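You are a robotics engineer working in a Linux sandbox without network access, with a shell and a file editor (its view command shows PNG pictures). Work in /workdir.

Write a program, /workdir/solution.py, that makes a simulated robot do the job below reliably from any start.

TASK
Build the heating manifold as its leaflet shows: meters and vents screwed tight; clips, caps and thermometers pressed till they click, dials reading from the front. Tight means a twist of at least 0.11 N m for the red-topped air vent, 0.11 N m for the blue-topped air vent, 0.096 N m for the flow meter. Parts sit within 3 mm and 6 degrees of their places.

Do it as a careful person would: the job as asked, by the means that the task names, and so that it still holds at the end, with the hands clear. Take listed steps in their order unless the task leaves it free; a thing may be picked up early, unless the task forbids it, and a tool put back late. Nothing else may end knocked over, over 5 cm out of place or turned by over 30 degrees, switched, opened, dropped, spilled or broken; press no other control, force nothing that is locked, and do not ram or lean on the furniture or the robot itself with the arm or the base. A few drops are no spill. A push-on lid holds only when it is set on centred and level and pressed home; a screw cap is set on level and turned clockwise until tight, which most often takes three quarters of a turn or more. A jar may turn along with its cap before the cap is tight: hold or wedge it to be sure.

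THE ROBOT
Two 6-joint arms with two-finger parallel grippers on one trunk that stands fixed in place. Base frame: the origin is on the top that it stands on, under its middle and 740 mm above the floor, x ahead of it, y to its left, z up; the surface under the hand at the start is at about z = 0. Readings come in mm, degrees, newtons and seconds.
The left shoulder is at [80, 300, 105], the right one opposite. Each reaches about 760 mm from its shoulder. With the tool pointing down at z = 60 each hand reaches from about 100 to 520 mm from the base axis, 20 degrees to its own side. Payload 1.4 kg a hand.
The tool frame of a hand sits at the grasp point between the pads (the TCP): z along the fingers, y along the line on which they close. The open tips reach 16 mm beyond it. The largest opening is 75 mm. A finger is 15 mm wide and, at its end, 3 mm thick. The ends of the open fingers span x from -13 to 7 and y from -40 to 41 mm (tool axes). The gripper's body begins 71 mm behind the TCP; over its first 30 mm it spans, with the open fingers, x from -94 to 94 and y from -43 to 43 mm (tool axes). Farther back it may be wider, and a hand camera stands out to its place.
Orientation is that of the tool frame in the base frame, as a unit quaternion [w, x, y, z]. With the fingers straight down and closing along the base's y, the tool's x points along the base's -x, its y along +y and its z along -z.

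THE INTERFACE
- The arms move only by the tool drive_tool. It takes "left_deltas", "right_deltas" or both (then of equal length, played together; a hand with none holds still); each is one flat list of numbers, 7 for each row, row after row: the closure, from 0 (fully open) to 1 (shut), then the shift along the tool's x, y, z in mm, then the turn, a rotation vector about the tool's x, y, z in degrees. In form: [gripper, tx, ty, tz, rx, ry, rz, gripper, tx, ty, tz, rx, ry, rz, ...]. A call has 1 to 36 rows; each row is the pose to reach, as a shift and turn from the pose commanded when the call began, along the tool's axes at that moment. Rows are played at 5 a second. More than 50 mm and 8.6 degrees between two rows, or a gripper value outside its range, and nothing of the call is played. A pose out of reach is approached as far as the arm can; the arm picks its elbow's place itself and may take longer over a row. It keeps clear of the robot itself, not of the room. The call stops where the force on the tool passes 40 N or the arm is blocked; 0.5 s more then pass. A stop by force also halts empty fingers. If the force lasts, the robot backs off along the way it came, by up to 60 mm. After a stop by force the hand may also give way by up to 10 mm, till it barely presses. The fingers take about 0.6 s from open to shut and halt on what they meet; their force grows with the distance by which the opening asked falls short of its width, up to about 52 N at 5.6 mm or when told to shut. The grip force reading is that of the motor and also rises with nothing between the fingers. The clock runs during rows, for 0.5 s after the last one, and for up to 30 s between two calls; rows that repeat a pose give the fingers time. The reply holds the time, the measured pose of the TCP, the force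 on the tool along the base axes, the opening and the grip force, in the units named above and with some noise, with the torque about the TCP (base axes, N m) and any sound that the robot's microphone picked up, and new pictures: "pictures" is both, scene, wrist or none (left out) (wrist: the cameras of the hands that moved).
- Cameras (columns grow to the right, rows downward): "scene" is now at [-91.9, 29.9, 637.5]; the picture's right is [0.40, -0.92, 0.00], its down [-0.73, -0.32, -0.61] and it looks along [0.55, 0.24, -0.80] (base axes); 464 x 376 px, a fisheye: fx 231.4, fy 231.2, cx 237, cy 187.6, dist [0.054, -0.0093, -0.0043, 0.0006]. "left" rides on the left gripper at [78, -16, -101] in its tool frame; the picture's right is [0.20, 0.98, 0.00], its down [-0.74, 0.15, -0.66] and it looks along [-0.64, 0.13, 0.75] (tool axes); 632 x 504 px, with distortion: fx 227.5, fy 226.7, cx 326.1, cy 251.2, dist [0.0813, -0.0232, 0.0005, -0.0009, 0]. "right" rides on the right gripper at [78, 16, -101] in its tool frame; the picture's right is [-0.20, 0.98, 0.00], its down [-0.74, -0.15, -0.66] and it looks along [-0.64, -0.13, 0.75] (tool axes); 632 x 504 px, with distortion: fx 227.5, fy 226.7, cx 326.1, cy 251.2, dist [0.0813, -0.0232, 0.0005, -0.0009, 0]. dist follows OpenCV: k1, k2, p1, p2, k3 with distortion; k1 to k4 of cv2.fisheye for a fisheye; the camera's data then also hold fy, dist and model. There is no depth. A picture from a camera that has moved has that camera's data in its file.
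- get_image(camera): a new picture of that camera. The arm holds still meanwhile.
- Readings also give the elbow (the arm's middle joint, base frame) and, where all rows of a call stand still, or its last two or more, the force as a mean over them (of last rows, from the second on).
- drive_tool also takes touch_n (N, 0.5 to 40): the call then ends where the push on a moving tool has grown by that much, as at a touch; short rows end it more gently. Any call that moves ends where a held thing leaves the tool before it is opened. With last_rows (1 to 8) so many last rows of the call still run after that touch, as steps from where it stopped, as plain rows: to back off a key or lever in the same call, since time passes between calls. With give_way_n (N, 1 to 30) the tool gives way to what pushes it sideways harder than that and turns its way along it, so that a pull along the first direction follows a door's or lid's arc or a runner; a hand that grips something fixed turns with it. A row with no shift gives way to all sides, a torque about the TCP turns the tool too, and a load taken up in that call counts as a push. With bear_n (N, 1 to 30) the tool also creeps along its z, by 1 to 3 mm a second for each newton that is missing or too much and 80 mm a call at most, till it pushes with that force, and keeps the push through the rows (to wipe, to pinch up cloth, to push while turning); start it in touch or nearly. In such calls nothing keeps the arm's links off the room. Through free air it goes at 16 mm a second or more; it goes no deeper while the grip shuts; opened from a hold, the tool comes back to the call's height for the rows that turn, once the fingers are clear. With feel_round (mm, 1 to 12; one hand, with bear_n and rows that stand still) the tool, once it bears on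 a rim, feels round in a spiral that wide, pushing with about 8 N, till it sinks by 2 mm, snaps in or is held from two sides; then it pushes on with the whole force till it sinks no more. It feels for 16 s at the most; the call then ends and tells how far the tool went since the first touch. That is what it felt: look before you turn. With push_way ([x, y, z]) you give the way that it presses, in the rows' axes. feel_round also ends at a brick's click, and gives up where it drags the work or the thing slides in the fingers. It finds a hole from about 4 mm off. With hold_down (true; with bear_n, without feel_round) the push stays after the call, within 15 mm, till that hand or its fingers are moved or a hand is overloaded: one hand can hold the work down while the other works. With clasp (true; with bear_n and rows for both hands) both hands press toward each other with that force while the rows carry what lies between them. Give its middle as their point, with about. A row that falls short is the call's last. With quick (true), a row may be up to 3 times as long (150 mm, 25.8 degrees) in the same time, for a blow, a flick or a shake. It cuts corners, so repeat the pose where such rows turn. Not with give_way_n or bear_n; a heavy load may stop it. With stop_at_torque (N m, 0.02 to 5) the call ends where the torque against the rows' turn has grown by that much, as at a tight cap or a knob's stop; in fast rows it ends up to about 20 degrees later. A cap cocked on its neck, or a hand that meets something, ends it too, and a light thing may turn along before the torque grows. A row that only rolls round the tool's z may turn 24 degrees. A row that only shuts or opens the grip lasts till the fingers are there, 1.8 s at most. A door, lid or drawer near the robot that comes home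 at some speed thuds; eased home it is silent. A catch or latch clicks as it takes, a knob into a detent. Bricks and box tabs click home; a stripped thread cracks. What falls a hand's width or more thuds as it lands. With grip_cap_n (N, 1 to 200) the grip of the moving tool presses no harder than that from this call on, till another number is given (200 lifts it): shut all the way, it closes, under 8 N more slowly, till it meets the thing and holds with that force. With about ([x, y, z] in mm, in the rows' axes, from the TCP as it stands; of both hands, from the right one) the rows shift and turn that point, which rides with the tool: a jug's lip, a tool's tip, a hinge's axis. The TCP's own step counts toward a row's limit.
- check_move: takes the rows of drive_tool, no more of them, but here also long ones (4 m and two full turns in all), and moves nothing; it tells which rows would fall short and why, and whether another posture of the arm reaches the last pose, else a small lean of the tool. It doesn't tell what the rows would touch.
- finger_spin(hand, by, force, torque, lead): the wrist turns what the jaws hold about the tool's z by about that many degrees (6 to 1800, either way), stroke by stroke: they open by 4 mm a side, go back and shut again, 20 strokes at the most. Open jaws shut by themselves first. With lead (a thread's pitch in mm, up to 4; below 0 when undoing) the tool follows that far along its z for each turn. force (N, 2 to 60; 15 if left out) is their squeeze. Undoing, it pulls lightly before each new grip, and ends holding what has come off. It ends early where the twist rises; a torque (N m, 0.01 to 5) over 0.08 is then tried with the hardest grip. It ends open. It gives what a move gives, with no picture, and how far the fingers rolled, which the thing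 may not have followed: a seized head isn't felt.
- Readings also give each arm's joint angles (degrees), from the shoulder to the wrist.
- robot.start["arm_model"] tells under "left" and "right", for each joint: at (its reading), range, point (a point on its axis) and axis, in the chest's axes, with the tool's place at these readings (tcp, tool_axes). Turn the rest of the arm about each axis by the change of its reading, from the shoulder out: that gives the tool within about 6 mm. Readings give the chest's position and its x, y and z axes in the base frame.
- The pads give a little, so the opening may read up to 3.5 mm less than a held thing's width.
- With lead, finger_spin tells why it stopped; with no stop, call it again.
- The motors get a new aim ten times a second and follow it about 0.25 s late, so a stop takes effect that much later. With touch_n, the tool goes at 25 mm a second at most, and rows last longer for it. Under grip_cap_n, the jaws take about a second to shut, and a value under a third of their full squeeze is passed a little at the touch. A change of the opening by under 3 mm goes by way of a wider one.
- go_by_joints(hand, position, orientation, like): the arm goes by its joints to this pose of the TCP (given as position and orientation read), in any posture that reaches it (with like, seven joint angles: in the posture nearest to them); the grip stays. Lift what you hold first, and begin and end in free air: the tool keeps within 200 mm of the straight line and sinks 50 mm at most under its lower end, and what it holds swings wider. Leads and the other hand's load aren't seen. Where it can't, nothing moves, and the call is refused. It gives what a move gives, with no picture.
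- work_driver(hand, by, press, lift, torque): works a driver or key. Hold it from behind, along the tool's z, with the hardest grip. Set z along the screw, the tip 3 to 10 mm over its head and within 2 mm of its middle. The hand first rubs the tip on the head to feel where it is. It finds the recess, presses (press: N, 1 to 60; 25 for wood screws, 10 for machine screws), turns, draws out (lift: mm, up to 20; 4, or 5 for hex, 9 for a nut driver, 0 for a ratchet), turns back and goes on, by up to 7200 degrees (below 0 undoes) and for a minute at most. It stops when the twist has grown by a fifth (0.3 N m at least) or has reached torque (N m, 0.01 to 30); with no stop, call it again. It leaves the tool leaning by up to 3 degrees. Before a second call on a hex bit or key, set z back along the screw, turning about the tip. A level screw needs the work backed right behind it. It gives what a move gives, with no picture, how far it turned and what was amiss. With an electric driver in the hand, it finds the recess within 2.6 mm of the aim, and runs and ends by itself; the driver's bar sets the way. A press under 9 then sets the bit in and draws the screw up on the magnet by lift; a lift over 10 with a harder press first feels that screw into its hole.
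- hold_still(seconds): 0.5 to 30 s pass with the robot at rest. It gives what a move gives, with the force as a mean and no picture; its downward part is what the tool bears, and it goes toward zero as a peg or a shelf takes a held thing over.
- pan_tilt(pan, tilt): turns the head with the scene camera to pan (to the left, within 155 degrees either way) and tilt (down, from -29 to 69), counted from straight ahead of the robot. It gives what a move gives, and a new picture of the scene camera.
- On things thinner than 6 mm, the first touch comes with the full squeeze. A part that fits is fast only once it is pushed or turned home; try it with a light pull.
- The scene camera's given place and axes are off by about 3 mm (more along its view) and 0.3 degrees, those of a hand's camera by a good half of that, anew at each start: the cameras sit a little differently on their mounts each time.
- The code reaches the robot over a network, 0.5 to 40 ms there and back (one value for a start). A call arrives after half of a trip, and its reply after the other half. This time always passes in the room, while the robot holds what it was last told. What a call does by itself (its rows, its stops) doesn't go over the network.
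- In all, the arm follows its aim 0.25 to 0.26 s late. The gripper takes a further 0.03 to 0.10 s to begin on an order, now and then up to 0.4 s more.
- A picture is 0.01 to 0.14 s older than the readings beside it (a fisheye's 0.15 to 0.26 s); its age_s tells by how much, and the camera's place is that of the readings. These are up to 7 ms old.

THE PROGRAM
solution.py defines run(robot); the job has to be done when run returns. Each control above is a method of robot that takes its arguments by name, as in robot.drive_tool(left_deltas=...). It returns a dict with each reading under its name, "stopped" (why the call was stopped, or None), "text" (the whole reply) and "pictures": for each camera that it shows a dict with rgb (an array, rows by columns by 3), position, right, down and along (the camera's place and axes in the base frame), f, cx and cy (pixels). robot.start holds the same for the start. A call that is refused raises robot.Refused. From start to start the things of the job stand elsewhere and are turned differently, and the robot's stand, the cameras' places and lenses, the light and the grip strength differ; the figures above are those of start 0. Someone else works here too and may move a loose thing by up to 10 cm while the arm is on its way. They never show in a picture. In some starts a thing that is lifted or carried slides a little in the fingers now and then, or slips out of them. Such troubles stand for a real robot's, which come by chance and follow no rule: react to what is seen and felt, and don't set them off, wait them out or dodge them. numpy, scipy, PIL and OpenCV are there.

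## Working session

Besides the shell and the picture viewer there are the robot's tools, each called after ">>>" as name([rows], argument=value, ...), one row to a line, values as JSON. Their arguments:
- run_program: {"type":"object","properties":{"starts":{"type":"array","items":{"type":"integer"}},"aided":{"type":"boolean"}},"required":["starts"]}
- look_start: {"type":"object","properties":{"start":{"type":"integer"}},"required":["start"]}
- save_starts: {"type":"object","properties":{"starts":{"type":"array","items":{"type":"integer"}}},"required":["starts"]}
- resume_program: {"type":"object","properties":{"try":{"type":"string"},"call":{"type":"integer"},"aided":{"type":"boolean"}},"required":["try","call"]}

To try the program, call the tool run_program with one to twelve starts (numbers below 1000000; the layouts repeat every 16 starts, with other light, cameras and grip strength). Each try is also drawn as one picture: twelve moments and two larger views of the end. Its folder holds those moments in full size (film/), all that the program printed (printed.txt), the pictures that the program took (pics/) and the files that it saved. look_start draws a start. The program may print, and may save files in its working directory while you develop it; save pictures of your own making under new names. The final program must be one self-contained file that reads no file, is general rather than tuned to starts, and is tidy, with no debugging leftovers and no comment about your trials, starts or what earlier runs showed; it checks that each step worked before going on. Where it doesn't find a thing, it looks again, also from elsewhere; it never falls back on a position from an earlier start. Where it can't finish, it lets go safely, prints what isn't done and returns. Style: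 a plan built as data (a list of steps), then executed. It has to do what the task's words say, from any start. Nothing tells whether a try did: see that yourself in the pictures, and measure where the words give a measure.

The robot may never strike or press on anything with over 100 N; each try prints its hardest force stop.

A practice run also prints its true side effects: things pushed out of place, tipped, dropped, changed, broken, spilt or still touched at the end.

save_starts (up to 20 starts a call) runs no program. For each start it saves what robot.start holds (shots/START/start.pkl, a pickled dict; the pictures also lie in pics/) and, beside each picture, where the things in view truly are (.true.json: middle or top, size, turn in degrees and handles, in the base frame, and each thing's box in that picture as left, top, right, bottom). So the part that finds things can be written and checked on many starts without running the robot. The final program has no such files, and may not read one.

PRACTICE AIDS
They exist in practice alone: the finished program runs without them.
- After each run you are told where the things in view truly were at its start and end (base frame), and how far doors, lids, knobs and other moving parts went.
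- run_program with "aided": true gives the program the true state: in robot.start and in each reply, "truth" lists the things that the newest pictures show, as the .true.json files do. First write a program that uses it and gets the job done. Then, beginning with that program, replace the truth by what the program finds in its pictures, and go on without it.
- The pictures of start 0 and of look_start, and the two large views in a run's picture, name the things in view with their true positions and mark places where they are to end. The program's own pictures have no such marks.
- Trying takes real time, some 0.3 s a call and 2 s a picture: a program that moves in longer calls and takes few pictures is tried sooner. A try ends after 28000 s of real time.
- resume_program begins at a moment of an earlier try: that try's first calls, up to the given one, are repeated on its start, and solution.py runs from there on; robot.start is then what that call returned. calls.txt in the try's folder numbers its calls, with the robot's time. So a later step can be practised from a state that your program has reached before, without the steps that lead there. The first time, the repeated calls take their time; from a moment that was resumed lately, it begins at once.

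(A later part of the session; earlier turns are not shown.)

>>> run_program(starts=[131,141,128,129,133,137,134,138,139,143], aided=false)

```text
start 131: the program ran to its end; ended at 1364 s after 654 calls; force stops 0; side effects: none; picture: runs/026_start131/film.png
truly, at the start (base frame, mm): red-ended manifold bar middle [394.0, 466.0, 37.0], turned 9.0 degrees; blue-ended manifold bar middle [357.0, 327.0, 42.0], turned -3.0 degrees; valve insert middle [203.0, -42.0, 15.0], turned -44.0 degrees; valve insert middle [289.0, -424.0, 15.0], turned 85.0 degrees; valve insert middle [602.0, -415.0, 15.0], turned -136.0 degrees; bar clip middle [265.0, -187.0, 42.0], turned -90.0 degrees; bar clip middle [285.0, -237.0, 42.0], turned -95.0 degrees; bar clip middle [265.0, -311.0, 42.0], turned -90.0 degrees; bar clip middle [280.0, -359.0, 42.0], turned -52.0 degrees; flow meter middle [400.0, -187.0, 38.0], turned -90.0 degrees; flow meter middle [400.0, -249.0, 38.0], turned -90.0 degrees; flow meter middle [400.0, -311.0, 38.0], turned -90.0 degrees; valve cap middle [467.0, -187.0, 32.0], turned -90.0 degrees; valve cap middle [467.0, -249.0, 32.0], turned -90.0 degrees; valve cap middle [467.0, -311.0, 32.0], turned -90.0 degrees; red-topped air vent middle [154.0, -229.0, 30.0], turned -178.0 degrees
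truly, at the end (base frame, mm): red-ended manifold bar middle [383.0, 32.0, 49.0], turned -90.0 degrees; blue-ended manifold bar middle [287.0, 32.0, 49.0], turned -90.0 degrees; bar clip middle [383.0, 115.0, 45.0], turned -90.0 degrees; bar clip middle [383.0, -55.0, 45.0], turned -90.0 degrees; bar clip middle [287.0, -55.0, 45.0], turned 90.0 degrees; bar clip middle [287.0, 115.0, 45.0], turned 90.0 degrees; flow meter middle [383.0, -20.0, 94.0], turned -105.0 degrees; flow meter middle [383.0, 80.0, 94.0], turned -45.0 degrees; flow meter middle [383.0, 30.0, 94.0], turned -45.0 degrees; valve cap middle [287.0, 30.0, 84.0], turned -89.0 degrees; valve cap middle [287.0, -20.0, 84.0], turned -32.0 degrees; valve cap middle [287.0, 80.0, 84.0], turned -62.0 degrees; red-topped air vent middle [382.0, -91.0, 95.0], turned -74.0 degrees; blue-topped air vent middle [286.0, -91.0, 95.0], turned 129.0 degrees; dial thermometer middle [384.0, 151.0, 83.0], turned -88.0 degrees; dial thermometer middle [288.0, 151.0, 83.0], turned -89.0 degrees
The manifold is built.

start 141: the program ran to its end; ended at 1326 s after 657 calls; force stops 0; side effects: none; picture: runs/026_start141/film.png
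truly, at the start (base frame, mm): red-ended manifold bar middle [352.0, 608.0, 42.0], turned -5.0 degrees; blue-ended manifold bar middle [345.0, 528.0, 42.0], turned -5.0 degrees; valve insert middle [558.0, -101.0, 15.0], turned -33.0 degrees; valve insert middle [155.0, 62.0, 15.0], turned -94.0 degrees; valve insert middle [378.0, 57.0, 15.0], turned 116.0 degrees; bar clip middle [265.0, 13.0, 42.0], turned -90.0 degrees; bar clip middle [265.0, -49.0, 42.0], turned -90.0 degrees; bar clip middle [284.0, -125.0, 42.0], turned -93.0 degrees; bar clip middle [265.0, -173.0, 42.0], turned -90.0 degrees; flow meter middle [400.0, 13.0, 38.0], turned -90.0 degrees; flow meter middle [400.0, -49.0, 38.0], turned -90.0 degrees; flow meter middle [400.0, -111.0, 38.0], turned -90.0 degrees; valve cap middle [467.0, 13.0, 32.0], turned -90.0 degrees; valve cap middle [467.0, -49.0, 32.0], turned -90.0 degrees; valve cap middle [467.0, -111.0, 32.0], turned -90.0 degrees; red-topped air vent middle [106.0, -161.0, 30.0], turned -140.0 degrees
truly, at the end (base frame, mm): red-ended manifold bar middle [383.0, 232.0, 49.0], turned -90.0 degrees; blue-ended manifold bar middle [287.0, 232.0, 49.0], turned -90.0 degrees; bar clip middle [383.0, 315.0, 45.0], turned -90.0 degrees; bar clip middle [383.0, 145.0, 45.0], turned -90.0 degrees; bar clip middle [287.0, 315.0, 45.0], turned -90.0 degrees; bar clip middle [287.0, 145.0, 45.0], turned -90.0 degrees; flow meter middle [383.0, 230.0, 94.0], turned -75.0 degrees; flow meter middle [383.0, 280.0, 94.0], turned -31.0 degrees; flow meter middle [383.0, 180.0, 94.0], turned -46.0 degrees; valve cap middle [287.0, 230.0, 84.0], turned -73.0 degrees; valve cap middle [287.0, 280.0, 84.0], turned -89.0 degrees; valve cap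 middle [287.0, 180.0, 84.0], turned -60.0 degrees; red-topped air vent middle [382.0, 109.0, 95.0], turned -35.0 degrees; blue-topped air vent middle [286.0, 109.0, 95.0], turned -72.0 degrees; dial thermometer middle [384.0, 351.0, 83.0], turned -90.0 degrees; dial thermometer middle [288.0, 351.0, 83.0], turned -89.0 degrees
blue thermometer on the blue bar, pressed till it clicks: the blue thermometer has shifted
The manifold is built.

start 128: the program ran to its end; ended at 1693 s after 780 calls; force stops 0; side effects: none; picture: runs/026_start128/film.png
truly, at the start (base frame, mm): red-ended manifold bar middle [364.0, 610.0, 42.0], turned 0.0 degrees; blue-ended manifold bar middle [263.0, 718.0, 37.0], turned 11.0 degrees; valve insert middle [536.0, -78.0, 10.0], turned -94.0 degrees; valve insert middle [225.0, -248.0, 15.0], turned -29.0 degrees; bar clip middle [265.0, 13.0, 42.0], turned -90.0 degrees; bar clip middle [265.0, -49.0, 42.0], turned -90.0 degrees; bar clip middle [250.0, -101.0, 42.0], turned 91.0 degrees; bar clip middle [265.0, -173.0, 42.0], turned -90.0 degrees; flow meter middle [400.0, 13.0, 38.0], turned -90.0 degrees; flow meter middle [400.0, -49.0, 38.0], turned -90.0 degrees; flow meter middle [400.0, -111.0, 38.0], turned -90.0 degrees; valve cap middle [467.0, 13.0, 32.0], turned -90.0 degrees; valve cap middle [458.0, -39.0, 32.0], turned -56.0 degrees; valve cap middle [455.0, -104.0, 32.0], turned 100.0 degrees; red-topped air vent middle [644.0, -124.0, 30.0], turned 58.0 degrees; blue-topped air vent middle [124.0, -175.0, 30.0], turned -77.0 degrees
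truly, at the end (base frame, mm): red-ended manifold bar middle [383.0, 232.0, 49.0], turned -90.0 degrees; blue-ended manifold bar middle [287.0, 231.0, 49.0], turned -90.0 degrees; bar clip middle [383.0, 315.0, 45.0], turned 90.0 degrees; bar clip middle [383.0, 145.0, 45.0], turned -90.0 degrees; bar clip middle [287.0, 315.0, 45.0], turned 90.0 degrees; bar clip middle [287.0, 145.0, 45.0], turned -90.0 degrees; flow meter middle [383.0, 281.0, 94.0], turned -75.0 degrees; flow meter middle [383.0, 231.0, 94.0], turned -90.0 degrees; flow meter middle [383.0, 181.0, 94.0], turned -16.0 degrees; valve cap middle [287.0, 230.0, 84.0], turned -15.0 degrees; valve cap middle [287.0, 280.0, 84.0], turned -56.0 degrees; valve cap middle [287.0, 180.0, 84.0], turned 117.0 degrees; red-topped air vent middle [382.0, 110.0, 95.0], turned 88.0 degrees; blue-topped air vent middle [286.0, 109.0, 95.0], turned -1.0 degrees; dial thermometer middle [384.0, 352.0, 83.0], turned -90.0 degrees; dial thermometer middle [288.0, 351.0, 83.0], turned -89.0 degrees
blue bar on the plate, set in: the fingers did not close on the blue bar
valve insert on the blue bar, set in: the valve insert is not where it was seen
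valve insert on the blue bar, set in: no valve insert is within reach
valve insert on the blue bar, set in: the valve insert is not where it was seen
valve insert on the blue bar, set in: the valve insert is not where it was seen
valve insert on the blue bar, set in: the valve insert is not where it was seen
valve cap on the blue bar, pressed till it clicks: the part does not go in
The manifold is built.

start 129: the program ran to its end; ended at 1394 s after 675 calls; force stops 0; side effects: none; picture: runs/026_start129/film.png
truly, at the start (base frame, mm): red-ended manifold bar middle [290.0, 531.0, 37.0], turned -1.0 degrees; blue-ended manifold bar middle [364.0, 330.0, 42.0], turned 0.0 degrees; valve insert middle [151.0, -222.0, 15.0], turned -120.0 degrees; valve insert middle [198.0, -41.0, 15.0], turned -177.0 degrees; bar clip middle [265.0, -187.0, 42.0], turned -90.0 degrees; bar clip middle [273.0, -236.0, 42.0], turned -81.0 degrees; bar clip middle [265.0, -311.0, 42.0], turned -90.0 degrees; bar clip middle [265.0, -373.0, 42.0], turned -90.0 degrees; flow meter middle [400.0, -187.0, 38.0], turned -90.0 degrees; flow meter middle [400.0, -249.0, 38.0], turned -90.0 degrees; flow meter middle [400.0, -311.0, 38.0], turned -90.0 degrees; valve cap middle [467.0, -187.0, 32.0], turned -90.0 degrees; valve cap middle [467.0, -249.0, 32.0], turned -90.0 degrees; valve cap middle [486.0, -317.0, 32.0], turned 86.0 degrees; red-topped air vent middle [279.0, -465.0, 14.0], turned 10.0 degrees; blue-topped air vent middle [552.0, -247.0, 30.0], turned 91.0 degrees
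truly, at the end (base frame, mm): red-ended manifold bar middle [383.0, 31.0, 49.0], turned -90.0 degrees; blue-ended manifold bar middle [287.0, 32.0, 49.0], turned -90.0 degrees; bar clip middle [383.0, 115.0, 45.0], turned -90.0 degrees; bar clip middle [287.0, 115.0, 45.0], turned -90.0 degrees; bar clip middle [287.0, -55.0, 45.0], turned 90.0 degrees; bar clip middle [383.0, -55.0, 45.0], turned 90.0 degrees; flow meter middle [383.0, -20.0, 94.0], turned -16.0 degrees; flow meter middle [383.0, 80.0, 94.0], turned -59.0 degrees; flow meter middle [383.0, 30.0, 94.0], turned -45.0 degrees; valve cap middle [287.0, -20.0, 84.0], turned -31.0 degrees; valve cap middle [287.0, 80.0, 84.0], turned -62.0 degrees; valve cap middle [287.0, 30.0, 84.0], turned 146.0 degrees; red-topped air vent middle [382.0, -91.0, 95.0], turned 48.0 degrees; blue-topped air vent middle [286.0, -91.0, 95.0], turned 151.0 degrees; dial thermometer middle [384.0, 150.0, 83.0], turned -87.0 degrees; dial thermometer middle [288.0, 151.0, 83.0], turned -89.0 degrees
valve insert on the blue bar, set in: the valve insert is not where it was seen
red vent on the red bar, screwed tight: the red vent is not where it was seen
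The manifold is built.

start 133: the program ran to its end; ended at 1346 s after 648 calls; force stops 0; side effects: none; picture: runs/026_start133/film.png
truly, at the start (base frame, mm): red-ended manifold bar middle [319.0, 464.0, 42.0], turned 13.0 degrees; blue-ended manifold bar middle [337.0, 386.0, 42.0], turned 13.0 degrees; valve insert middle [475.0, 179.0, 15.0], turned 35.0 degrees; valve insert middle [554.0, -262.0, 15.0], turned 172.0 degrees; valve insert middle [485.0, -23.0, 15.0], turned -145.0 degrees; bar clip middle [265.0, -137.0, 42.0], turned -90.0 degrees; bar clip middle [247.0, -192.0, 42.0], turned 56.0 degrees; bar clip middle [265.0, -261.0, 42.0], turned -90.0 degrees; bar clip middle [251.0, -381.0, 23.0], turned -175.0 degrees; flow meter middle [400.0, -137.0, 38.0], turned -90.0 degrees; flow meter middle [400.0, -199.0, 38.0], turned -90.0 degrees; flow meter middle [400.0, -261.0, 38.0], turned -90.0 degrees; valve cap middle [467.0, -137.0, 32.0], turned -90.0 degrees; valve cap middle [467.0, -199.0, 32.0], turned -90.0 degrees; valve cap middle [467.0, -261.0, 32.0], turned -90.0 degrees; red-topped air vent middle [569.0, -203.0, 30.0], turned -146.0 degrees
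truly, at the end (base frame, mm): red-ended manifold bar middle [383.0, 81.0, 49.0], turned -90.0 degrees; blue-ended manifold bar middle [287.0, 82.0, 49.0], turned -90.0 degrees; bar clip middle [383.0, 165.0, 45.0], turned -90.0 degrees; bar clip middle [383.0, -5.0, 45.0], turned 90.0 degrees; bar clip middle [287.0, 165.0, 45.0], turned -90.0 degrees; bar clip middle [287.0, -5.0, 45.0], turned -90.0 degrees; flow meter middle [383.0, 129.0, 94.0], turned -134.0 degrees; flow meter middle [383.0, 79.0, 94.0], turned -89.0 degrees; flow meter middle [383.0, 29.0, 94.0], turned -75.0 degrees; valve cap middle [287.0, 80.0, 84.0], turned -59.0 degrees; valve cap middle [287.0, 130.0, 84.0], turned -59.0 degrees; valve cap middle [287.0, 30.0, 84.0], turned -15.0 degrees; red-topped air vent middle [382.0, -42.0, 95.0], turned -102.0 degrees; blue-topped air vent middle [286.0, -41.0, 95.0], turned -179.0 degrees; dial thermometer middle [384.0, 200.0, 83.0], turned -89.0 degrees; dial thermometer middle [288.0, 201.0, 83.0], turned -90.0 degrees
valve cap on the blue bar, pressed till it clicks: the valve cap is not where it was seen
The manifold is built.

start 137: the program ran to its end; ended at 1383 s after 666 calls; force stops 0; side effects: none; picture: runs/026_start137/film.png
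truly, at the start (base frame, mm): red-ended manifold bar middle [338.0, 528.0, 42.0], turned 0.0 degrees; blue-ended manifold bar middle [339.0, 448.0, 42.0], turned 0.0 degrees; valve insert middle [229.0, -362.0, 15.0], turned 164.0 degrees; valve insert middle [200.0, 145.0, 15.0], turned 136.0 degrees; bar clip middle [248.0, -84.0, 42.0], turned 67.0 degrees; bar clip middle [265.0, -149.0, 42.0], turned -90.0 degrees; bar clip middle [263.0, -194.0, 42.0], turned 175.0 degrees; bar clip middle [265.0, -273.0, 42.0], turned -90.0 degrees; flow meter middle [400.0, -87.0, 38.0], turned -90.0 degrees; flow meter middle [400.0, -149.0, 38.0], turned -90.0 degrees; flow meter middle [400.0, -211.0, 38.0], turned -90.0 degrees; valve cap middle [467.0, -87.0, 32.0], turned -90.0 degrees; valve cap middle [467.0, -149.0, 32.0], turned -90.0 degrees; valve cap middle [467.0, -211.0, 32.0], turned -90.0 degrees; red-topped air vent middle [569.0, -125.0, 30.0], turned -139.0 degrees; blue-topped air vent middle [565.0, -263.0, 14.0], turned 90.0 degrees
truly, at the end (base frame, mm): red-ended manifold bar middle [383.0, 132.0, 49.0], turned -90.0 degrees; blue-ended manifold bar middle [287.0, 132.0, 49.0], turned -90.0 degrees; bar clip middle [383.0, 45.0, 45.0], turned 90.0 degrees; bar clip middle [383.0, 215.0, 45.0], turned 90.0 degrees; bar clip middle [287.0, 215.0, 45.0], turned 90.0 degrees; bar clip middle [287.0, 45.0, 45.0], turned -90.0 degrees; flow meter middle [383.0, 130.0, 94.0], turned -105.0 degrees; flow meter middle [383.0, 180.0, 94.0], turned -90.0 degrees; flow meter middle [383.0, 80.0, 94.0], turned -31.0 degrees; valve cap middle [287.0, 80.0, 84.0], turned -15.0 degrees; valve cap middle [287.0, 130.0, 84.0], turned -89.0 degrees; valve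 cap middle [287.0, 180.0, 84.0], turned -18.0 degrees; red-topped air vent middle [382.0, 9.0, 95.0], turned -50.0 degrees; blue-topped air vent middle [286.0, 9.0, 95.0], turned 157.0 degrees; dial thermometer middle [384.0, 251.0, 83.0], turned -90.0 degrees; dial thermometer middle [288.0, 251.0, 83.0], turned -89.0 degrees
blue vent on the blue bar, screwed tight: the blue vent is not where it was seen
The manifold is built.

start 134: the program ran to its end; ended at 1316 s after 633 calls; force stops 0; side effects: none; picture: runs/026_start134/film.png
truly, at the start (base frame, mm): red-ended manifold bar middle [359.0, 704.0, 37.0], turned 54.0 degrees; blue-ended manifold bar middle [364.0, 530.0, 42.0], turned 0.0 degrees; valve insert middle [566.0, -42.0, 15.0], turned 49.0 degrees; valve insert middle [138.0, -172.0, 15.0], turned 86.0 degrees; bar clip middle [265.0, 13.0, 42.0], turned -90.0 degrees; bar clip middle [265.0, -49.0, 42.0], turned -90.0 degrees; bar clip middle [248.0, -97.0, 42.0], turned -152.0 degrees; bar clip middle [265.0, -173.0, 42.0], turned -90.0 degrees; flow meter middle [400.0, 13.0, 38.0], turned -90.0 degrees; flow meter middle [400.0, -49.0, 38.0], turned -90.0 degrees; flow meter middle [400.0, -111.0, 38.0], turned -90.0 degrees; valve cap middle [453.0, 10.0, 32.0], turned 133.0 degrees; valve cap middle [467.0, -49.0, 32.0], turned -90.0 degrees; valve cap middle [467.0, -111.0, 32.0], turned -90.0 degrees; red-topped air vent middle [638.0, -41.0, 30.0], turned -134.0 degrees; blue-topped air vent middle [581.0, -205.0, 30.0], turned -139.0 degrees
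truly, at the end (base frame, mm): red-ended manifold bar middle [383.0, 232.0, 49.0], turned -90.0 degrees; blue-ended manifold bar middle [287.0, 232.0, 49.0], turned -90.0 degrees; bar clip middle [383.0, 315.0, 45.0], turned -90.0 degrees; bar clip middle [287.0, 315.0, 45.0], turned -89.0 degrees; bar clip middle [287.0, 145.0, 45.0], turned -90.0 degrees; bar clip middle [383.0, 145.0, 45.0], turned -89.0 degrees; flow meter middle [383.0, 231.0, 94.0], turned -105.0 degrees; flow meter middle [383.0, 281.0, 94.0], turned -120.0 degrees; flow meter middle [383.0, 181.0, 94.0], turned -1.0 degrees; valve cap middle [287.0, 230.0, 84.0], turned 148.0 degrees; valve cap middle [287.0, 280.0, 84.0], turned -89.0 degrees; valve cap middle [287.0, 180.0, 84.0], turned -30.0 degrees; red-topped air vent middle [382.0, 110.0, 95.0], turned -133.0 degrees; blue-topped air vent middle [286.0, 109.0, 95.0], turned -79.0 degrees; dial thermometer middle [384.0, 352.0, 83.0], turned -90.0 degrees; dial thermometer middle [288.0, 351.0, 83.0], turned -89.0 degrees
The manifold is built.

start 138: the program ran to its end; ended at 1386 s after 670 calls; force stops 0; side effects: none; picture: runs/026_start138/film.png
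truly, at the start (base frame, mm): red-ended manifold bar middle [375.0, 686.0, 37.0], turned 153.0 degrees; blue-ended manifold bar middle [337.0, 524.0, 42.0], turned 3.0 degrees; valve insert middle [163.0, -23.0, 15.0], turned -125.0 degrees; valve insert middle [580.0, -25.0, 15.0], turned 146.0 degrees; valve insert middle [335.0, -111.0, 20.0], turned -90.0 degrees; bar clip middle [265.0, 13.0, 42.0], turned -90.0 degrees; bar clip middle [265.0, -49.0, 42.0], turned -90.0 degrees; bar clip middle [265.0, -111.0, 42.0], turned -90.0 degrees; bar clip middle [265.0, -173.0, 42.0], turned -90.0 degrees; flow meter middle [400.0, 13.0, 38.0], turned -90.0 degrees; flow meter middle [400.0, -49.0, 38.0], turned -90.0 degrees; flow meter middle [400.0, -111.0, 38.0], turned -90.0 degrees; valve cap middle [467.0, -4.0, 32.0], turned 179.0 degrees; valve cap middle [467.0, -49.0, 32.0], turned -90.0 degrees; valve cap middle [479.0, -111.0, 32.0], turned 165.0 degrees; red-topped air vent middle [196.0, -104.0, 30.0], turned 156.0 degrees
truly, at the end (base frame, mm): red-ended manifold bar middle [383.0, 232.0, 49.0], turned -90.0 degrees; blue-ended manifold bar middle [287.0, 231.0, 49.0], turned -90.0 degrees; bar clip middle [383.0, 315.0, 45.0], turned -90.0 degrees; bar clip middle [383.0, 145.0, 45.0], turned -90.0 degrees; bar clip middle [287.0, 315.0, 45.0], turned -90.0 degrees; bar clip middle [287.0, 145.0, 45.0], turned -90.0 degrees; flow meter middle [383.0, 230.0, 94.0], turned -75.0 degrees; flow meter middle [383.0, 280.0, 94.0], turned -1.0 degrees; flow meter middle [383.0, 180.0, 94.0], turned -75.0 degrees; valve cap middle [287.0, 230.0, 84.0], turned -106.0 degrees; valve cap middle [287.0, 280.0, 84.0], turned -90.0 degrees; valve cap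 middle [287.0, 180.0, 84.0], turned -150.0 degrees; red-topped air vent middle [382.0, 109.0, 95.0], turned -145.0 degrees; blue-topped air vent middle [286.0, 109.0, 95.0], turned -103.0 degrees; dial thermometer middle [384.0, 351.0, 83.0], turned -88.0 degrees; dial thermometer middle [288.0, 351.0, 83.0], turned -89.0 degrees
The manifold is built.

start 139: the program ran to its end; ended at 1331 s after 649 calls; force stops 0; side effects: none; picture: runs/026_start139/film.png
truly, at the start (base frame, mm): red-ended manifold bar middle [296.0, 701.0, 37.0], turned 143.0 degrees; blue-ended manifold bar middle [301.0, 530.0, 42.0], turned 5.0 degrees; valve insert middle [196.0, -258.0, 15.0], turned 173.0 degrees; valve insert middle [426.0, 301.0, 15.0], turned 43.0 degrees; valve insert middle [51.0, -162.0, 15.0], turned -47.0 degrees; bar clip middle [215.0, 13.0, 42.0], turned -90.0 degrees; bar clip middle [215.0, -49.0, 42.0], turned -90.0 degrees; bar clip middle [215.0, -111.0, 42.0], turned -90.0 degrees; bar clip middle [197.0, -166.0, 42.0], turned -55.0 degrees; flow meter middle [350.0, 13.0, 38.0], turned -90.0 degrees; flow meter middle [350.0, -49.0, 38.0], turned -90.0 degrees; flow meter middle [350.0, -111.0, 38.0], turned -90.0 degrees; valve cap middle [417.0, 13.0, 32.0], turned -90.0 degrees; valve cap middle [417.0, -49.0, 32.0], turned -90.0 degrees; valve cap middle [417.0, -111.0, 32.0], turned -90.0 degrees; red-topped air vent middle [587.0, -122.0, 30.0], turned -89.0 degrees
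truly, at the end (base frame, mm): red-ended manifold bar middle [333.0, 232.0, 49.0], turned -90.0 degrees; blue-ended manifold bar middle [237.0, 231.0, 49.0], turned -90.0 degrees; bar clip middle [333.0, 315.0, 45.0], turned -90.0 degrees; bar clip middle [333.0, 145.0, 45.0], turned -90.0 degrees; bar clip middle [237.0, 315.0, 45.0], turned -90.0 degrees; bar clip middle [237.0, 145.0, 45.0], turned -90.0 degrees; flow meter middle [333.0, 230.0, 94.0], turned -90.0 degrees; flow meter middle [333.0, 280.0, 94.0], turned -30.0 degrees; flow meter middle [333.0, 180.0, 94.0], turned -31.0 degrees; valve cap middle [237.0, 179.0, 84.0], turned -61.0 degrees; valve cap middle [237.0, 279.0, 84.0], turned -106.0 degrees; valve cap middle [237.0, 229.0, 84.0], turned -61.0 degrees; red-topped air vent middle [332.0, 109.0, 95.0], turned -44.0 degrees; blue-topped air vent middle [236.0, 108.0, 95.0], turned -128.0 degrees; dial thermometer middle [334.0, 351.0, 83.0], turned -90.0 degrees; dial thermometer middle [238.0, 350.0, 83.0], turned -90.0 degrees
The manifold is built.

start 143: the program ran to its end; ended at 1361 s after 643 calls; force stops 0; side effects: none; picture: runs/026_start143/film.png
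truly, at the start (base frame, mm): red-ended manifold bar middle [199.0, 630.0, 37.0], turned -5.0 degrees; blue-ended manifold bar middle [314.0, 480.0, 42.0], turned 0.0 degrees; valve insert middle [537.0, -84.0, 15.0], turned 6.0 degrees; valve insert middle [425.0, 60.0, 15.0], turned 105.0 degrees; bar clip middle [215.0, -37.0, 42.0], turned -90.0 degrees; bar clip middle [215.0, -99.0, 42.0], turned -90.0 degrees; bar clip middle [215.0, -161.0, 42.0], turned -90.0 degrees; bar clip middle [230.0, -217.0, 42.0], turned -151.0 degrees; flow meter middle [350.0, -37.0, 38.0], turned -90.0 degrees; flow meter middle [350.0, -99.0, 38.0], turned -90.0 degrees; flow meter middle [350.0, -161.0, 38.0], turned -90.0 degrees; valve cap middle [417.0, -37.0, 32.0], turned -90.0 degrees; valve cap middle [417.0, -99.0, 32.0], turned -90.0 degrees; valve cap middle [417.0, -161.0, 32.0], turned -90.0 degrees; red-topped air vent middle [502.0, -137.0, 30.0], turned 121.0 degrees; blue-topped air vent middle [489.0, -272.0, 30.0], turned -109.0 degrees
truly, at the end (base frame, mm): red-ended manifold bar middle [333.0, 181.0, 49.0], turned -90.0 degrees; blue-ended manifold bar middle [237.0, 181.0, 49.0], turned -90.0 degrees; bar clip middle [333.0, 95.0, 45.0], turned -90.0 degrees; bar clip middle [333.0, 265.0, 45.0], turned 90.0 degrees; bar clip middle [237.0, 265.0, 45.0], turned -90.0 degrees; bar clip middle [237.0, 95.0, 45.0], turned -90.0 degrees; flow meter middle [333.0, 179.0, 94.0], turned -105.0 degrees; flow meter middle [333.0, 229.0, 94.0], turned -45.0 degrees; flow meter middle [333.0, 129.0, 94.0], turned -31.0 degrees; valve cap middle [237.0, 230.0, 84.0], turned -107.0 degrees; valve cap middle [237.0, 130.0, 84.0], turned -44.0 degrees; valve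 cap middle [237.0, 180.0, 84.0], turned -62.0 degrees; red-topped air vent middle [332.0, 58.0, 95.0], turned 166.0 degrees; blue-topped air vent middle [236.0, 59.0, 95.0], turned -49.0 degrees; dial thermometer middle [334.0, 300.0, 83.0], turned -89.0 degrees; dial thermometer middle [238.0, 301.0, 83.0], turned -90.0 degrees
The manifold is built.
```

```bash
cd /workdir; export OMP_NUM_THREADS=1; python dev/st.py '026*'; grep -h "END\|lack\|CRASH" runs/026*/trace.txt; ls runs/026_start128 runs/026_start128/film
```

```text
conf    bar         n= 21 min [ 0.42  0.    0.    0.   -0.5 ] med [ 0.5   0.36  0.    0.   -0.2 ] max [0.56 3.94 0.   0.   1.1 ]
conf    cap         n= 30 min [ 0.74  0.2  -0.1   0.   -0.  ] med [0.87 0.61 0.3  0.2  0.  ] max [ 0.9   1.51  0.8   0.57 -0.  ]
conf    clip        n= 40 min [ 0.62  0.   -0.8   0.   -0.5 ] med [ 0.74  0.29  0.6   0.4  -0.1 ] max [0.83 1.65 1.9  1.8  0.4 ]
conf    insert      n= 36 min [ 0.26  0.   -1.    0.   -0.  ] med [0.69 0.31 0.4  0.1  0.  ] max [ 0.79  0.76  1.3   0.45 -0.  ]
conf    meter       n= 30 min [ 0.59  0.45 -0.8   0.   -0.  ] med [ 0.73  0.83 -0.3   0.2   0.  ] max [ 0.81  1.3   0.2   0.51 -0.  ]
conf    thermometer n= 20 min [ 0.78  0.    0.5   0.14 -1.  ] med [0.89 0.21 1.2  0.34 0.  ] max [0.92 0.45 1.7  0.73 2.  ]
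conf    vent        n= 20 min [ 0.55  0.22 -0.8   0.1   0.  ] med [ 0.66  0.51 -0.2   0.46  0.  ] max [0.78 1.08 0.9  0.82 0.  ]
confT   meter       n= 30 min [ 0.6   0.32 -0.7   0.   -0.  ] med [ 0.72  0.84 -0.05  0.22  0.  ] max [ 0.79  1.14  0.4   0.41 -0.  ]
confT   vent        n= 20 min [ 0.61  0.    0.1   0.1  -0.  ] med [0.68 0.57 0.6  0.46 0.  ] max [ 0.74  1.17  1.1   0.86 -0.  ]
gauge   bar         n= 23 min [0.37 0.2  0.   0.   0.   0.   0.1 ] med [0.43 1.1  0.6  1.1  0.3  0.4  0.2 ] max [0.49 4.9  1.4  3.   1.1  1.7  0.7 ]
gauge   cap         n= 36 min [0.63 0.   0.   0.   0.   0.1  0.  ] med [0.72 0.45 0.1  0.3  0.   0.8  0.  ] max [0.87 1.6  0.3  1.2  0.1  3.7  0.1 ]
gauge   clip        n= 41 min [0.55 0.   0.   0.   0.   0.5  0.  ] med [0.7 0.3 0.1 0.5 0.  0.8 0.1] max [0.8 1.9 0.3 3.6 0.2 3.4 0.3]
gauge   insert      n= 34 min [0.41 0.   0.   0.   0.   0.   0.  ] med [0.64 0.3  0.1  0.7  0.   0.7  0.  ] max [0.71 1.7  0.5  2.1  0.1  5.8  0.2 ]
gauge   meter       n= 31 min [0.51 0.   0.   0.   0.   0.1  0.  ] med [0.6 0.3 0.1 0.6 0.1 1.2 0.1] max [0.67 1.6  0.3  1.8  0.2  3.2  0.2 ]
gauge   thermometer n= 20 min [0.62 0.1  0.   0.1  0.   0.1  0.  ] med [0.79 0.3  0.2  0.7  0.2  0.6  0.5 ] max [0.92 0.7  0.3  1.4  1.6  1.4  2.5 ]
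gauge   vent        n= 22 min [0.48 0.   0.   0.   0.   0.3  0.  ] med [0.53 0.75 0.2  1.   0.05 1.2  0.1 ] max [0.61 2.1  0.6  2.5  0.2  3.7  0.3 ]
idle    meter       n=269 min [-7.    0.14] med [8.  1.8] max [27.    5.96]
idle    vent        n=180 min [-4.  0.] med [8.   2.38] max [28.   6.8]
press   bar         n= 20 min [ 9.    0.51 -1.4 ] med [ 9.    1.8  -0.65] max [9.   4.24 1.2 ]
press   cap         n= 20 min [10.   0.1 -2.3] med [10.    0.93 -0.1 ] max [15.    3.13  0.9 ]
press   insert      n= 30 min [ 5.    0.14 -1.2 ] med [5.   0.86 0.5 ] max [5.   3.36 3.6 ]
press   meter       n= 30 min [5.  0.1 3. ] med [5.   0.99 3.95] max [5.   2.56 5.  ]
press   vent        n= 20 min [5.   0.14 2.8 ] med [5.   0.68 3.7 ] max [5.   2.31 4.5 ]
pressS  cap         n= 30 min [10.   0.3 -5.2] med [15.    1.32 -1.4 ] max [20.    4.75 -0.1 ]
pressS  clip        n= 40 min [10.    0.28 -2.3 ] med [10.    0.83 -0.4 ] max [10.    2.56  0.2 ]
pressS  thermometer n= 20 min [10.   0.2 -0.8] med [10.    1.09 -0.1 ] max [10.    1.99  0.5 ]
span    meter       n= 30 min [  0.   120.    11.28] med [ 15.   120.    11.88] max [ 22.5 120.   12.3]
span    vent        n= 20 min [  0.   120.    11.23] med [ 11.25 120.    11.61] max [ 30.   120.    12.81]
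spot0   bar         n= 21 min [0.46] med [0.53] max [0.58]
spot0   cap         n= 32 min [0.86] med [0.92] max [0.93]
spot0   clip        n= 41 min [0.57] med [0.93] max [0.95]
spot0   insert      n= 36 min [0.01] med [0.65] max [0.73]
spot0   meter       n= 30 min [0.69] med [0.73] max [0.78]
spot0   thermometer n= 21 min [0.78] med [0.89] max [0.94]
spot0   vent        n= 24 min [0.37] med [0.67] max [0.75]
spot1   bar         n= 21 min [0.41] med [0.46] max [0.52]
spot1   cap         n= 32 min [0.08] med [0.77] max [0.89]
spot1   clip        n= 41 min [0.66] med [0.84] max [0.9]
spot1   insert      n= 31 min [0.38] med [0.58] max [0.72]
spot1   meter       n= 30 min [0.51] med [0.6] max [0.66]
spot1   thermometer n= 20 min [0.68] med [0.78] max [0.87]
spot1   vent        n= 22 min [0.38] med [0.57] max [0.64]
stall   bar         n=  2 min [8.7] med [10.05] max [11.4]
stall   cap         n=  8 min [8.3] med [9.] max [9.6]
stall   clip        n=  2 min [8.9] med [26.7] max [44.5]
stall   insert      n=  6 min [4.5] med [11.95] max [12.8]
stall   meter       n= 12 min [4.] med [4.95] max [7.8]
stall   thermometer n=  1 min [8.6] med [8.6] max [8.6]
stall   vent        n= 11 min [4.2] med [5.1] max [7.7]
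test    meter       n= 32 min [1077.26    1.96  -14.  ] med [1088.36   12.26   36.  ] max [1110.76   12.75   52.  ]
test    vent        n= 24 min [1083.15    0.17  -17.  ] med [1088.38   12.38   31.  ] max [1111.16   13.23   55.  ]
width   bar         n= 21 min [32.5] med [33.8] max [34.]
width   cap         n= 31 min [30.5] med [31.5] max [32.2]
width   clip        n= 41 min [17.4] med [44.1] max [44.4]
width   insert      n= 31 min [18.4] med [18.7] max [19.1]
width   meter       n= 30 min [19.6] med [20.2] max [20.8]
width   thermometer n= 20 min [38.2] med [38.55] max [38.9]
width   vent        n= 22 min [27.] med [27.4] max [27.9]
780 END t=1692 cpu=238 mem=387
675 END t=1394 cpu=118 mem=346
654 END t=1363 cpu=102 mem=324
648 END t=1346 cpu=113 mem=374
633 END t=1316 cpu=100 mem=386
666 END t=1382 cpu=118 mem=342
670 END t=1385 cpu=128 mem=407
649 END t=1330 cpu=138 mem=405
657 END t=1325 cpu=140 mem=382
643 END t=1361 cpu=110 mem=343
runs/026_start128:
calls.txt
film
film.png
log.pkl
pics
printed.txt
snaps
solution.py
state_107.pkl.gz
state_130.pkl.gz
state_153.pkl.gz
state_174.pkl.gz
state_240.pkl.gz
state_308.pkl.gz
state_374.pkl.gz
state_391.pkl.gz
state_408.pkl.gz
state_485.pkl.gz
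state_50.pkl.gz
state_507.pkl.gz
state_528.pkl.gz
state_600.pkl.gz
state_678.pkl.gz
state_744.pkl.gz
state_762.pkl.gz
state_779.pkl.gz
state_86.pkl.gz
trace.txt
views

runs/026_start128/film:
00_0s.png
01_43s.png
02_100s.png
03_191s.png
04_286s.png
05_445s.png
06_614s.png
07_894s.png
08_1010s.png
09_1197s.png
10_1400s.png
11_1693s.png
```

View /workdir/runs/026_start128/film.png

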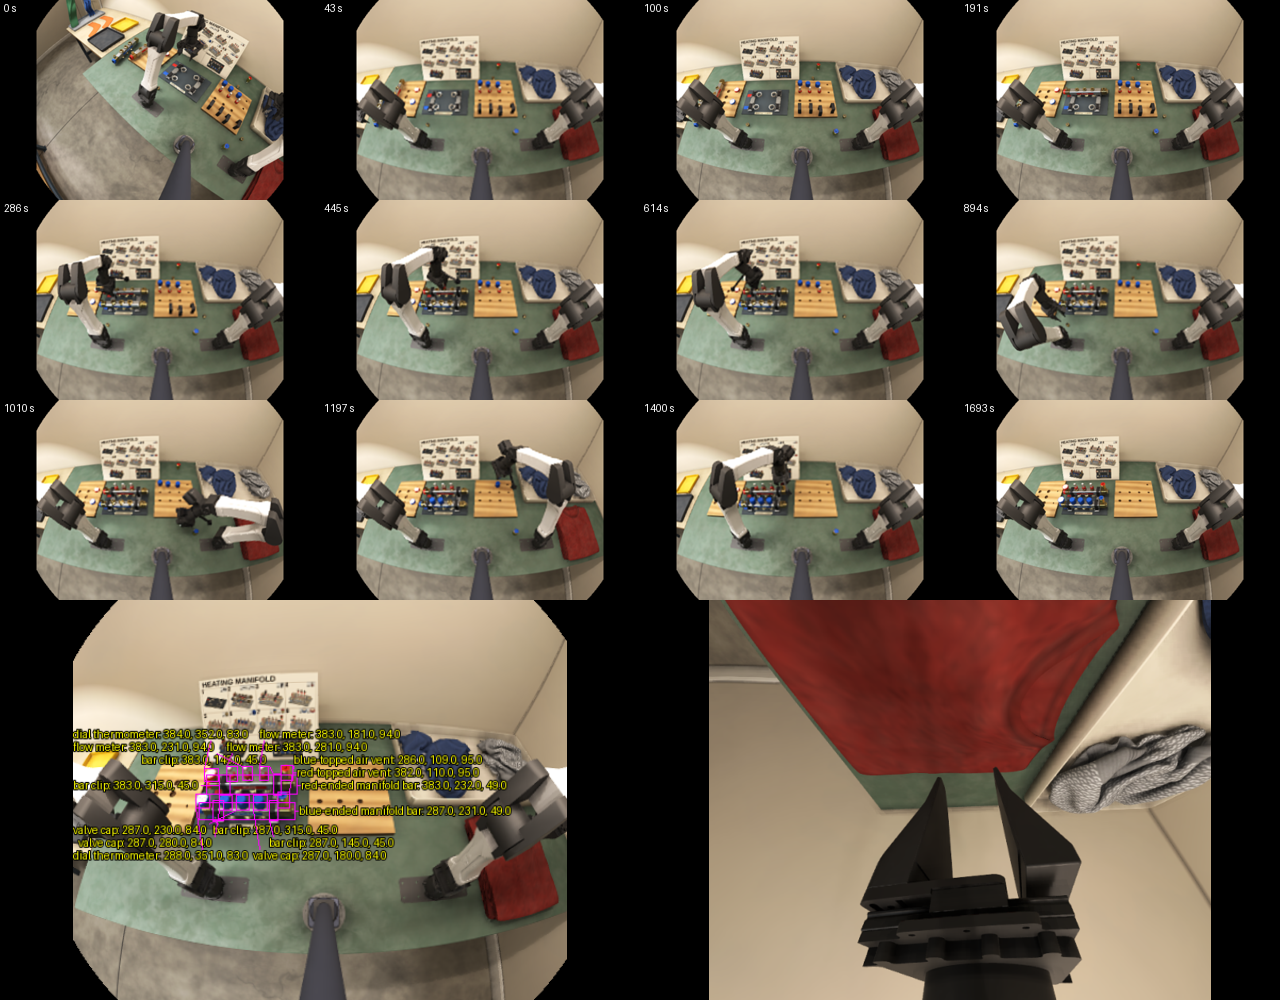

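```bash
cd /workdir; grep -n "TROUBLE\|####\|==\|hunt\|offer\|spot\|shut" runs/026_start128/trace.txt | cut -d: -f2- | awk '$1<110 || ($1>370 && $1<510)' | cut -c1-170 | head -120
```

```text
26    offer red bar [367.0 611.0 42.0]  0.58 0.48 ACC
26    offer red bar [367.0 611.0 42.0]  0.58 0.47 ACC
26    offer blue bar [315.0 730.0 37.0]  0.38 0.35 
26    offer red bar [367.0 611.0 42.0]  0.59 0.47 ACC
26    offer valve insert [540.0 -74.0 10.0] lying 0.92 0.42 ACC
28 hunt ['blue vent'] right [63.5 -629.9 157.5] 8
30 hunt ['blue vent'] right [216.0 -143.9 173.5] 3
32 #### 0 red bar on the plate, set in t=112
32 == red bar [367.0 611.2 42.0] left 22.50 4.99 True
35 spot 0.50 [-1.7 0.6 0.0 0.0 0.0 0.2]
37 spot 0.43 [1.5 0.6 0.0 0.0 0.0 -0.2]
38 shut 33.90 [-0.6 -0.1 -2.5 0.2 0.0 0.0]
50 #### 1 blue bar on the plate, set in t=144
50 == blue bar [266.5 719.4 37.0] left 45 57.65 [180.0 120.0 0.0]
53 spot 0.53 [-0.7 0.0 0.0 0.0 0.0 -0.4]
55 spot 0.52 [-0.4 1.2 0.0 0.0 0.0 0.0]
56 shut 32.50 [-0.5 0.7 1.2 0.3 -0.1 0.0]
57 TROUBLE the fingers did not close on the blue bar
59    offer blue bar [266.0 720.0 37.0]  0.50 0.53 ACC
59    offer blue bar [266.0 720.0 37.0]  0.48 0.53 ACC
61    offer blue bar [266.0 720.0 37.0]  0.48 0.53 ACC
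61 hunt ['blue bar'] left [250.5 757.7 195.3] 1
63    offer blue bar [266.0 720.0 37.0]  0.62 0.53 ACC
63    offer blue bar [266.0 720.0 37.0]  0.62 0.53 ACC
63    offer blue bar [266.0 720.0 37.0]  0.62 0.53 ACC
63    offer blue bar [266.0 720.0 37.0]  0.62 0.53 ACC
63 hunt ['blue bar'] left [519.1 498.5 179.5] 1
65    offer blue bar [266.0 720.0 37.0]  0.61 0.53 ACC
65 == blue bar [265.8 720.5 37.0] left 15.00 5.86 True
67 spot 0.50 [1.2 -0.5 0.0 0.0 0.0 0.2]
70 spot 0.41 [-0.7 -0.5 0.1 -1.6 -0.5 -0.0]
73 shut 33.70 [0.6 -0.6 2.5 0.2 -0.1 -0.2]
86 #### 2 clip on the plate, pressed till it clicks t=252
86 == clip [269.2 15.9 41.9] left 15.00 5.33 True
88 spot 0.92 [-0.1 -0.0 0.0 0.0 0.0 -0.3]
90 spot 0.87 [-0.0 -0.2 0.0 0.0 0.0 -0.0]
91 shut 44.00 [-1.2 -1.9 1.2 -0.2 0.3 -0.2]
107 #### 3 clip on the plate, pressed till it clicks t=288
107 == clip [269.4 -45.8 41.9] left 15.00 5.55 True
109 spot 0.93 [-0.1 -0.4 0.0 0.0 0.0 -0.0]
374 #### 9 valve insert on the blue bar, set in t=855
374 == valve insert [230.1 -245.0 14.2] left 30.00 6.46 True
376 spot 0.65 [1.0 -1.4 0.0 0.0 0.0 0.0]
379 spot 0.52 [-0.6 -0.4 0.0 0.0 0.0 0.0]
380 shut 18.70 [-1.1 -1.4 1.4 -0.1 -0.1 0.3]
391 #### 10 valve insert on the blue bar, set in t=886
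391 == valve insert [171.3 312.7 14.2] left -7.50 9.23 True
393 spot 0.70 [-0.1 -0.0 0.0 0.0 0.0 0.0]
395 spot 0.65 [-0.1 0.3 0.0 0.0 0.0 0.0]
396 shut 18.70 [0.8 1.7 0.8 0.0 -0.2 -0.1]
408 #### 11 valve insert on the blue bar, set in t=919
408 == valve insert [540.3 -74.3 10.0] right 105.00 40.37 [180.0 -131.2 7.7]
411 spot 0.45 [0.2 0.1 0.0 0.0 0.0 -1.0]
411 TROUBLE the valve insert is not where it was seen
413    offer valve insert [572.0 -65.0 10.0] lying 0.97 0.45 ACC
413 TROUBLE no valve insert is within reach
414    offer valve insert [538.0 -74.0 10.0] lying 0.94 0.36 ACC
414    offer valve insert [537.0 -75.0 10.0] lying 0.96 0.37 ACC
414    offer valve insert [537.0 -74.0 10.0] lying 0.93 0.38 ACC
414    offer valve insert [537.0 -75.0 10.0] lying 0.91 0.37 ACC
416    offer valve insert [537.0 -75.0 10.0] lying 0.95 0.37 ACC
416 hunt ['valve insert'] right [458.8 -11.3 182.2] 3
418    offer valve insert [540.0 -74.0 10.0] lying 0.95 0.43 ACC
418    offer valve insert [536.0 -73.0 14.0]  0.86 0.34 ACC
418    offer valve insert [540.0 -74.0 10.0] lying 0.96 0.43 ACC
418    offer valve insert [536.0 -73.0 14.0]  0.86 0.34 ACC
418    offer valve insert [540.0 -74.0 10.0] lying 0.93 0.43 ACC
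418    offer valve insert [536.0 -73.0 14.0]  0.87 0.34 ACC
418    offer valve insert [536.0 -73.0 14.0]  0.85 0.34 ACC
418 hunt ['valve insert'] right [519.1 -101.5 179.5] 3
420    offer valve insert [540.0 -74.0 10.0] lying 0.95 0.43 ACC
420    offer valve insert [536.0 -73.0 14.0]  0.83 0.34 ACC
420    offer valve insert [540.0 -74.0 10.0] lying 0.96 0.43 ACC
420    offer valve insert [536.0 -74.0 14.0]  0.84 0.34 ACC
420    offer valve insert [540.0 -74.0 10.0] lying 0.95 0.43 ACC
420    offer valve insert [536.0 -74.0 14.0]  0.82 0.34 ACC
420    offer valve insert [536.0 -74.0 14.0]  0.83 0.35 ACC
420 == valve insert [535.9 -73.5 14.2] right 30.00 7.41 True
422 spot 0.31 [-0.0 -3.0 0.0 0.0 0.0 0.0]
422 TROUBLE the valve insert is not where it was seen
424    offer valve insert [541.0 -75.0 10.0] lying 0.96 0.41 ACC
424    offer valve insert [540.0 -75.0 10.0] lying 0.94 0.40 ACC
424    offer valve insert [540.0 -75.0 10.0] lying 0.96 0.41 ACC
424    offer valve insert [541.0 -75.0 10.0] lying 0.95 0.40 ACC
424 == valve insert [540.7 -75.1 10.0] right 105.00 44.64 [180.0 -131.2 7.7]
426 spot 0.43 [-0.0 1.3 0.0 0.0 -0.0 0.5]
428 spot 0.46 [-0.1 0.4 0.0 -0.0 -0.0 -0.4]
429 shut 18.40 [-0.9 0.0 1.9 0.2 0.2 -0.3]
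442 == valve insert [180.0 -117.1 10.0] right 52.50 12.97 True
444 spot 0.44 [1.0 3.8 0.0 -0.0 0.0 -6.6]
444 TROUBLE the valve insert is not where it was seen
446    offer valve insert [183.0 -114.0 10.0] lying 0.87 0.40 ACC
446    offer valve insert [183.0 -111.0 14.0]  0.91 0.30 ACC
446    offer valve insert [183.0 -114.0 10.0] lying 0.88 0.42 ACC
446    offer valve insert [183.0 -111.0 14.0]  0.91 0.32 ACC
446    offer valve insert [557.0 27.0 10.0] lying 0.85 0.33 ACC
446    offer valve insert [555.0 27.0 10.0] lying 0.83 0.33 ACC
448    offer valve insert [183.0 -114.0 10.0] lying 0.87 0.43 ACC
448    offer valve insert [183.0 -111.0 14.0]  0.86 0.32 ACC
448 hunt ['valve insert'] right [194.6 -166.8 153.0] 5
450    offer valve insert [183.0 -114.0 10.0] lying 0.91 0.49 ACC
450    offer valve insert [183.0 -114.0 10.0] lying 0.91 0.48 ACC
450    offer valve insert [183.0 -114.0 10.0] lying 0.90 0.48 ACC
450 hunt ['valve insert'] right [543.4 -43.0 186.1] 6
452    offer valve insert [574.0 28.0 10.0] lying 0.78 0.33 ACC
452    offer valve insert [564.0 27.0 10.0] lying 0.77 0.34 ACC
452 hunt ['valve insert'] left [519.1 498.5 179.5] 9
455 hunt ['valve insert'] left [456.9 693.7 181.8] 6
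457 hunt ['valve insert'] left [329.4 -59.7 163.2] 5
459    offer valve insert [183.0 -114.0 10.0] lying 0.90 0.52 ACC
459    offer valve insert [185.0 -116.0 14.0]  0.69 0.40 ACC
459 == valve insert [185.2 -116.1 14.2] left 22.50 5.47 True
461 spot 0.24 [-3.6 0.3 0.0 0.0 0.0 0.0]
461 TROUBLE the valve insert is not where it was seen
463    offer valve insert [183.0 -114.0 10.0] lying 0.77 0.47 ACC
463    offer valve insert [181.0 -114.0 14.0]  0.65 0.30 
463    offer valve insert [183.0 -114.0 10.0] lying 0.72 0.48 ACC
463    offer valve insert [181.0 -116.0 14.0]  0.66 0.32 
463    offer valve insert [183.0 -114.0 10.0] lying 0.71 0.48 ACC
463    offer valve insert [181.0 -114.0 14.0]  0.66 0.30 
```

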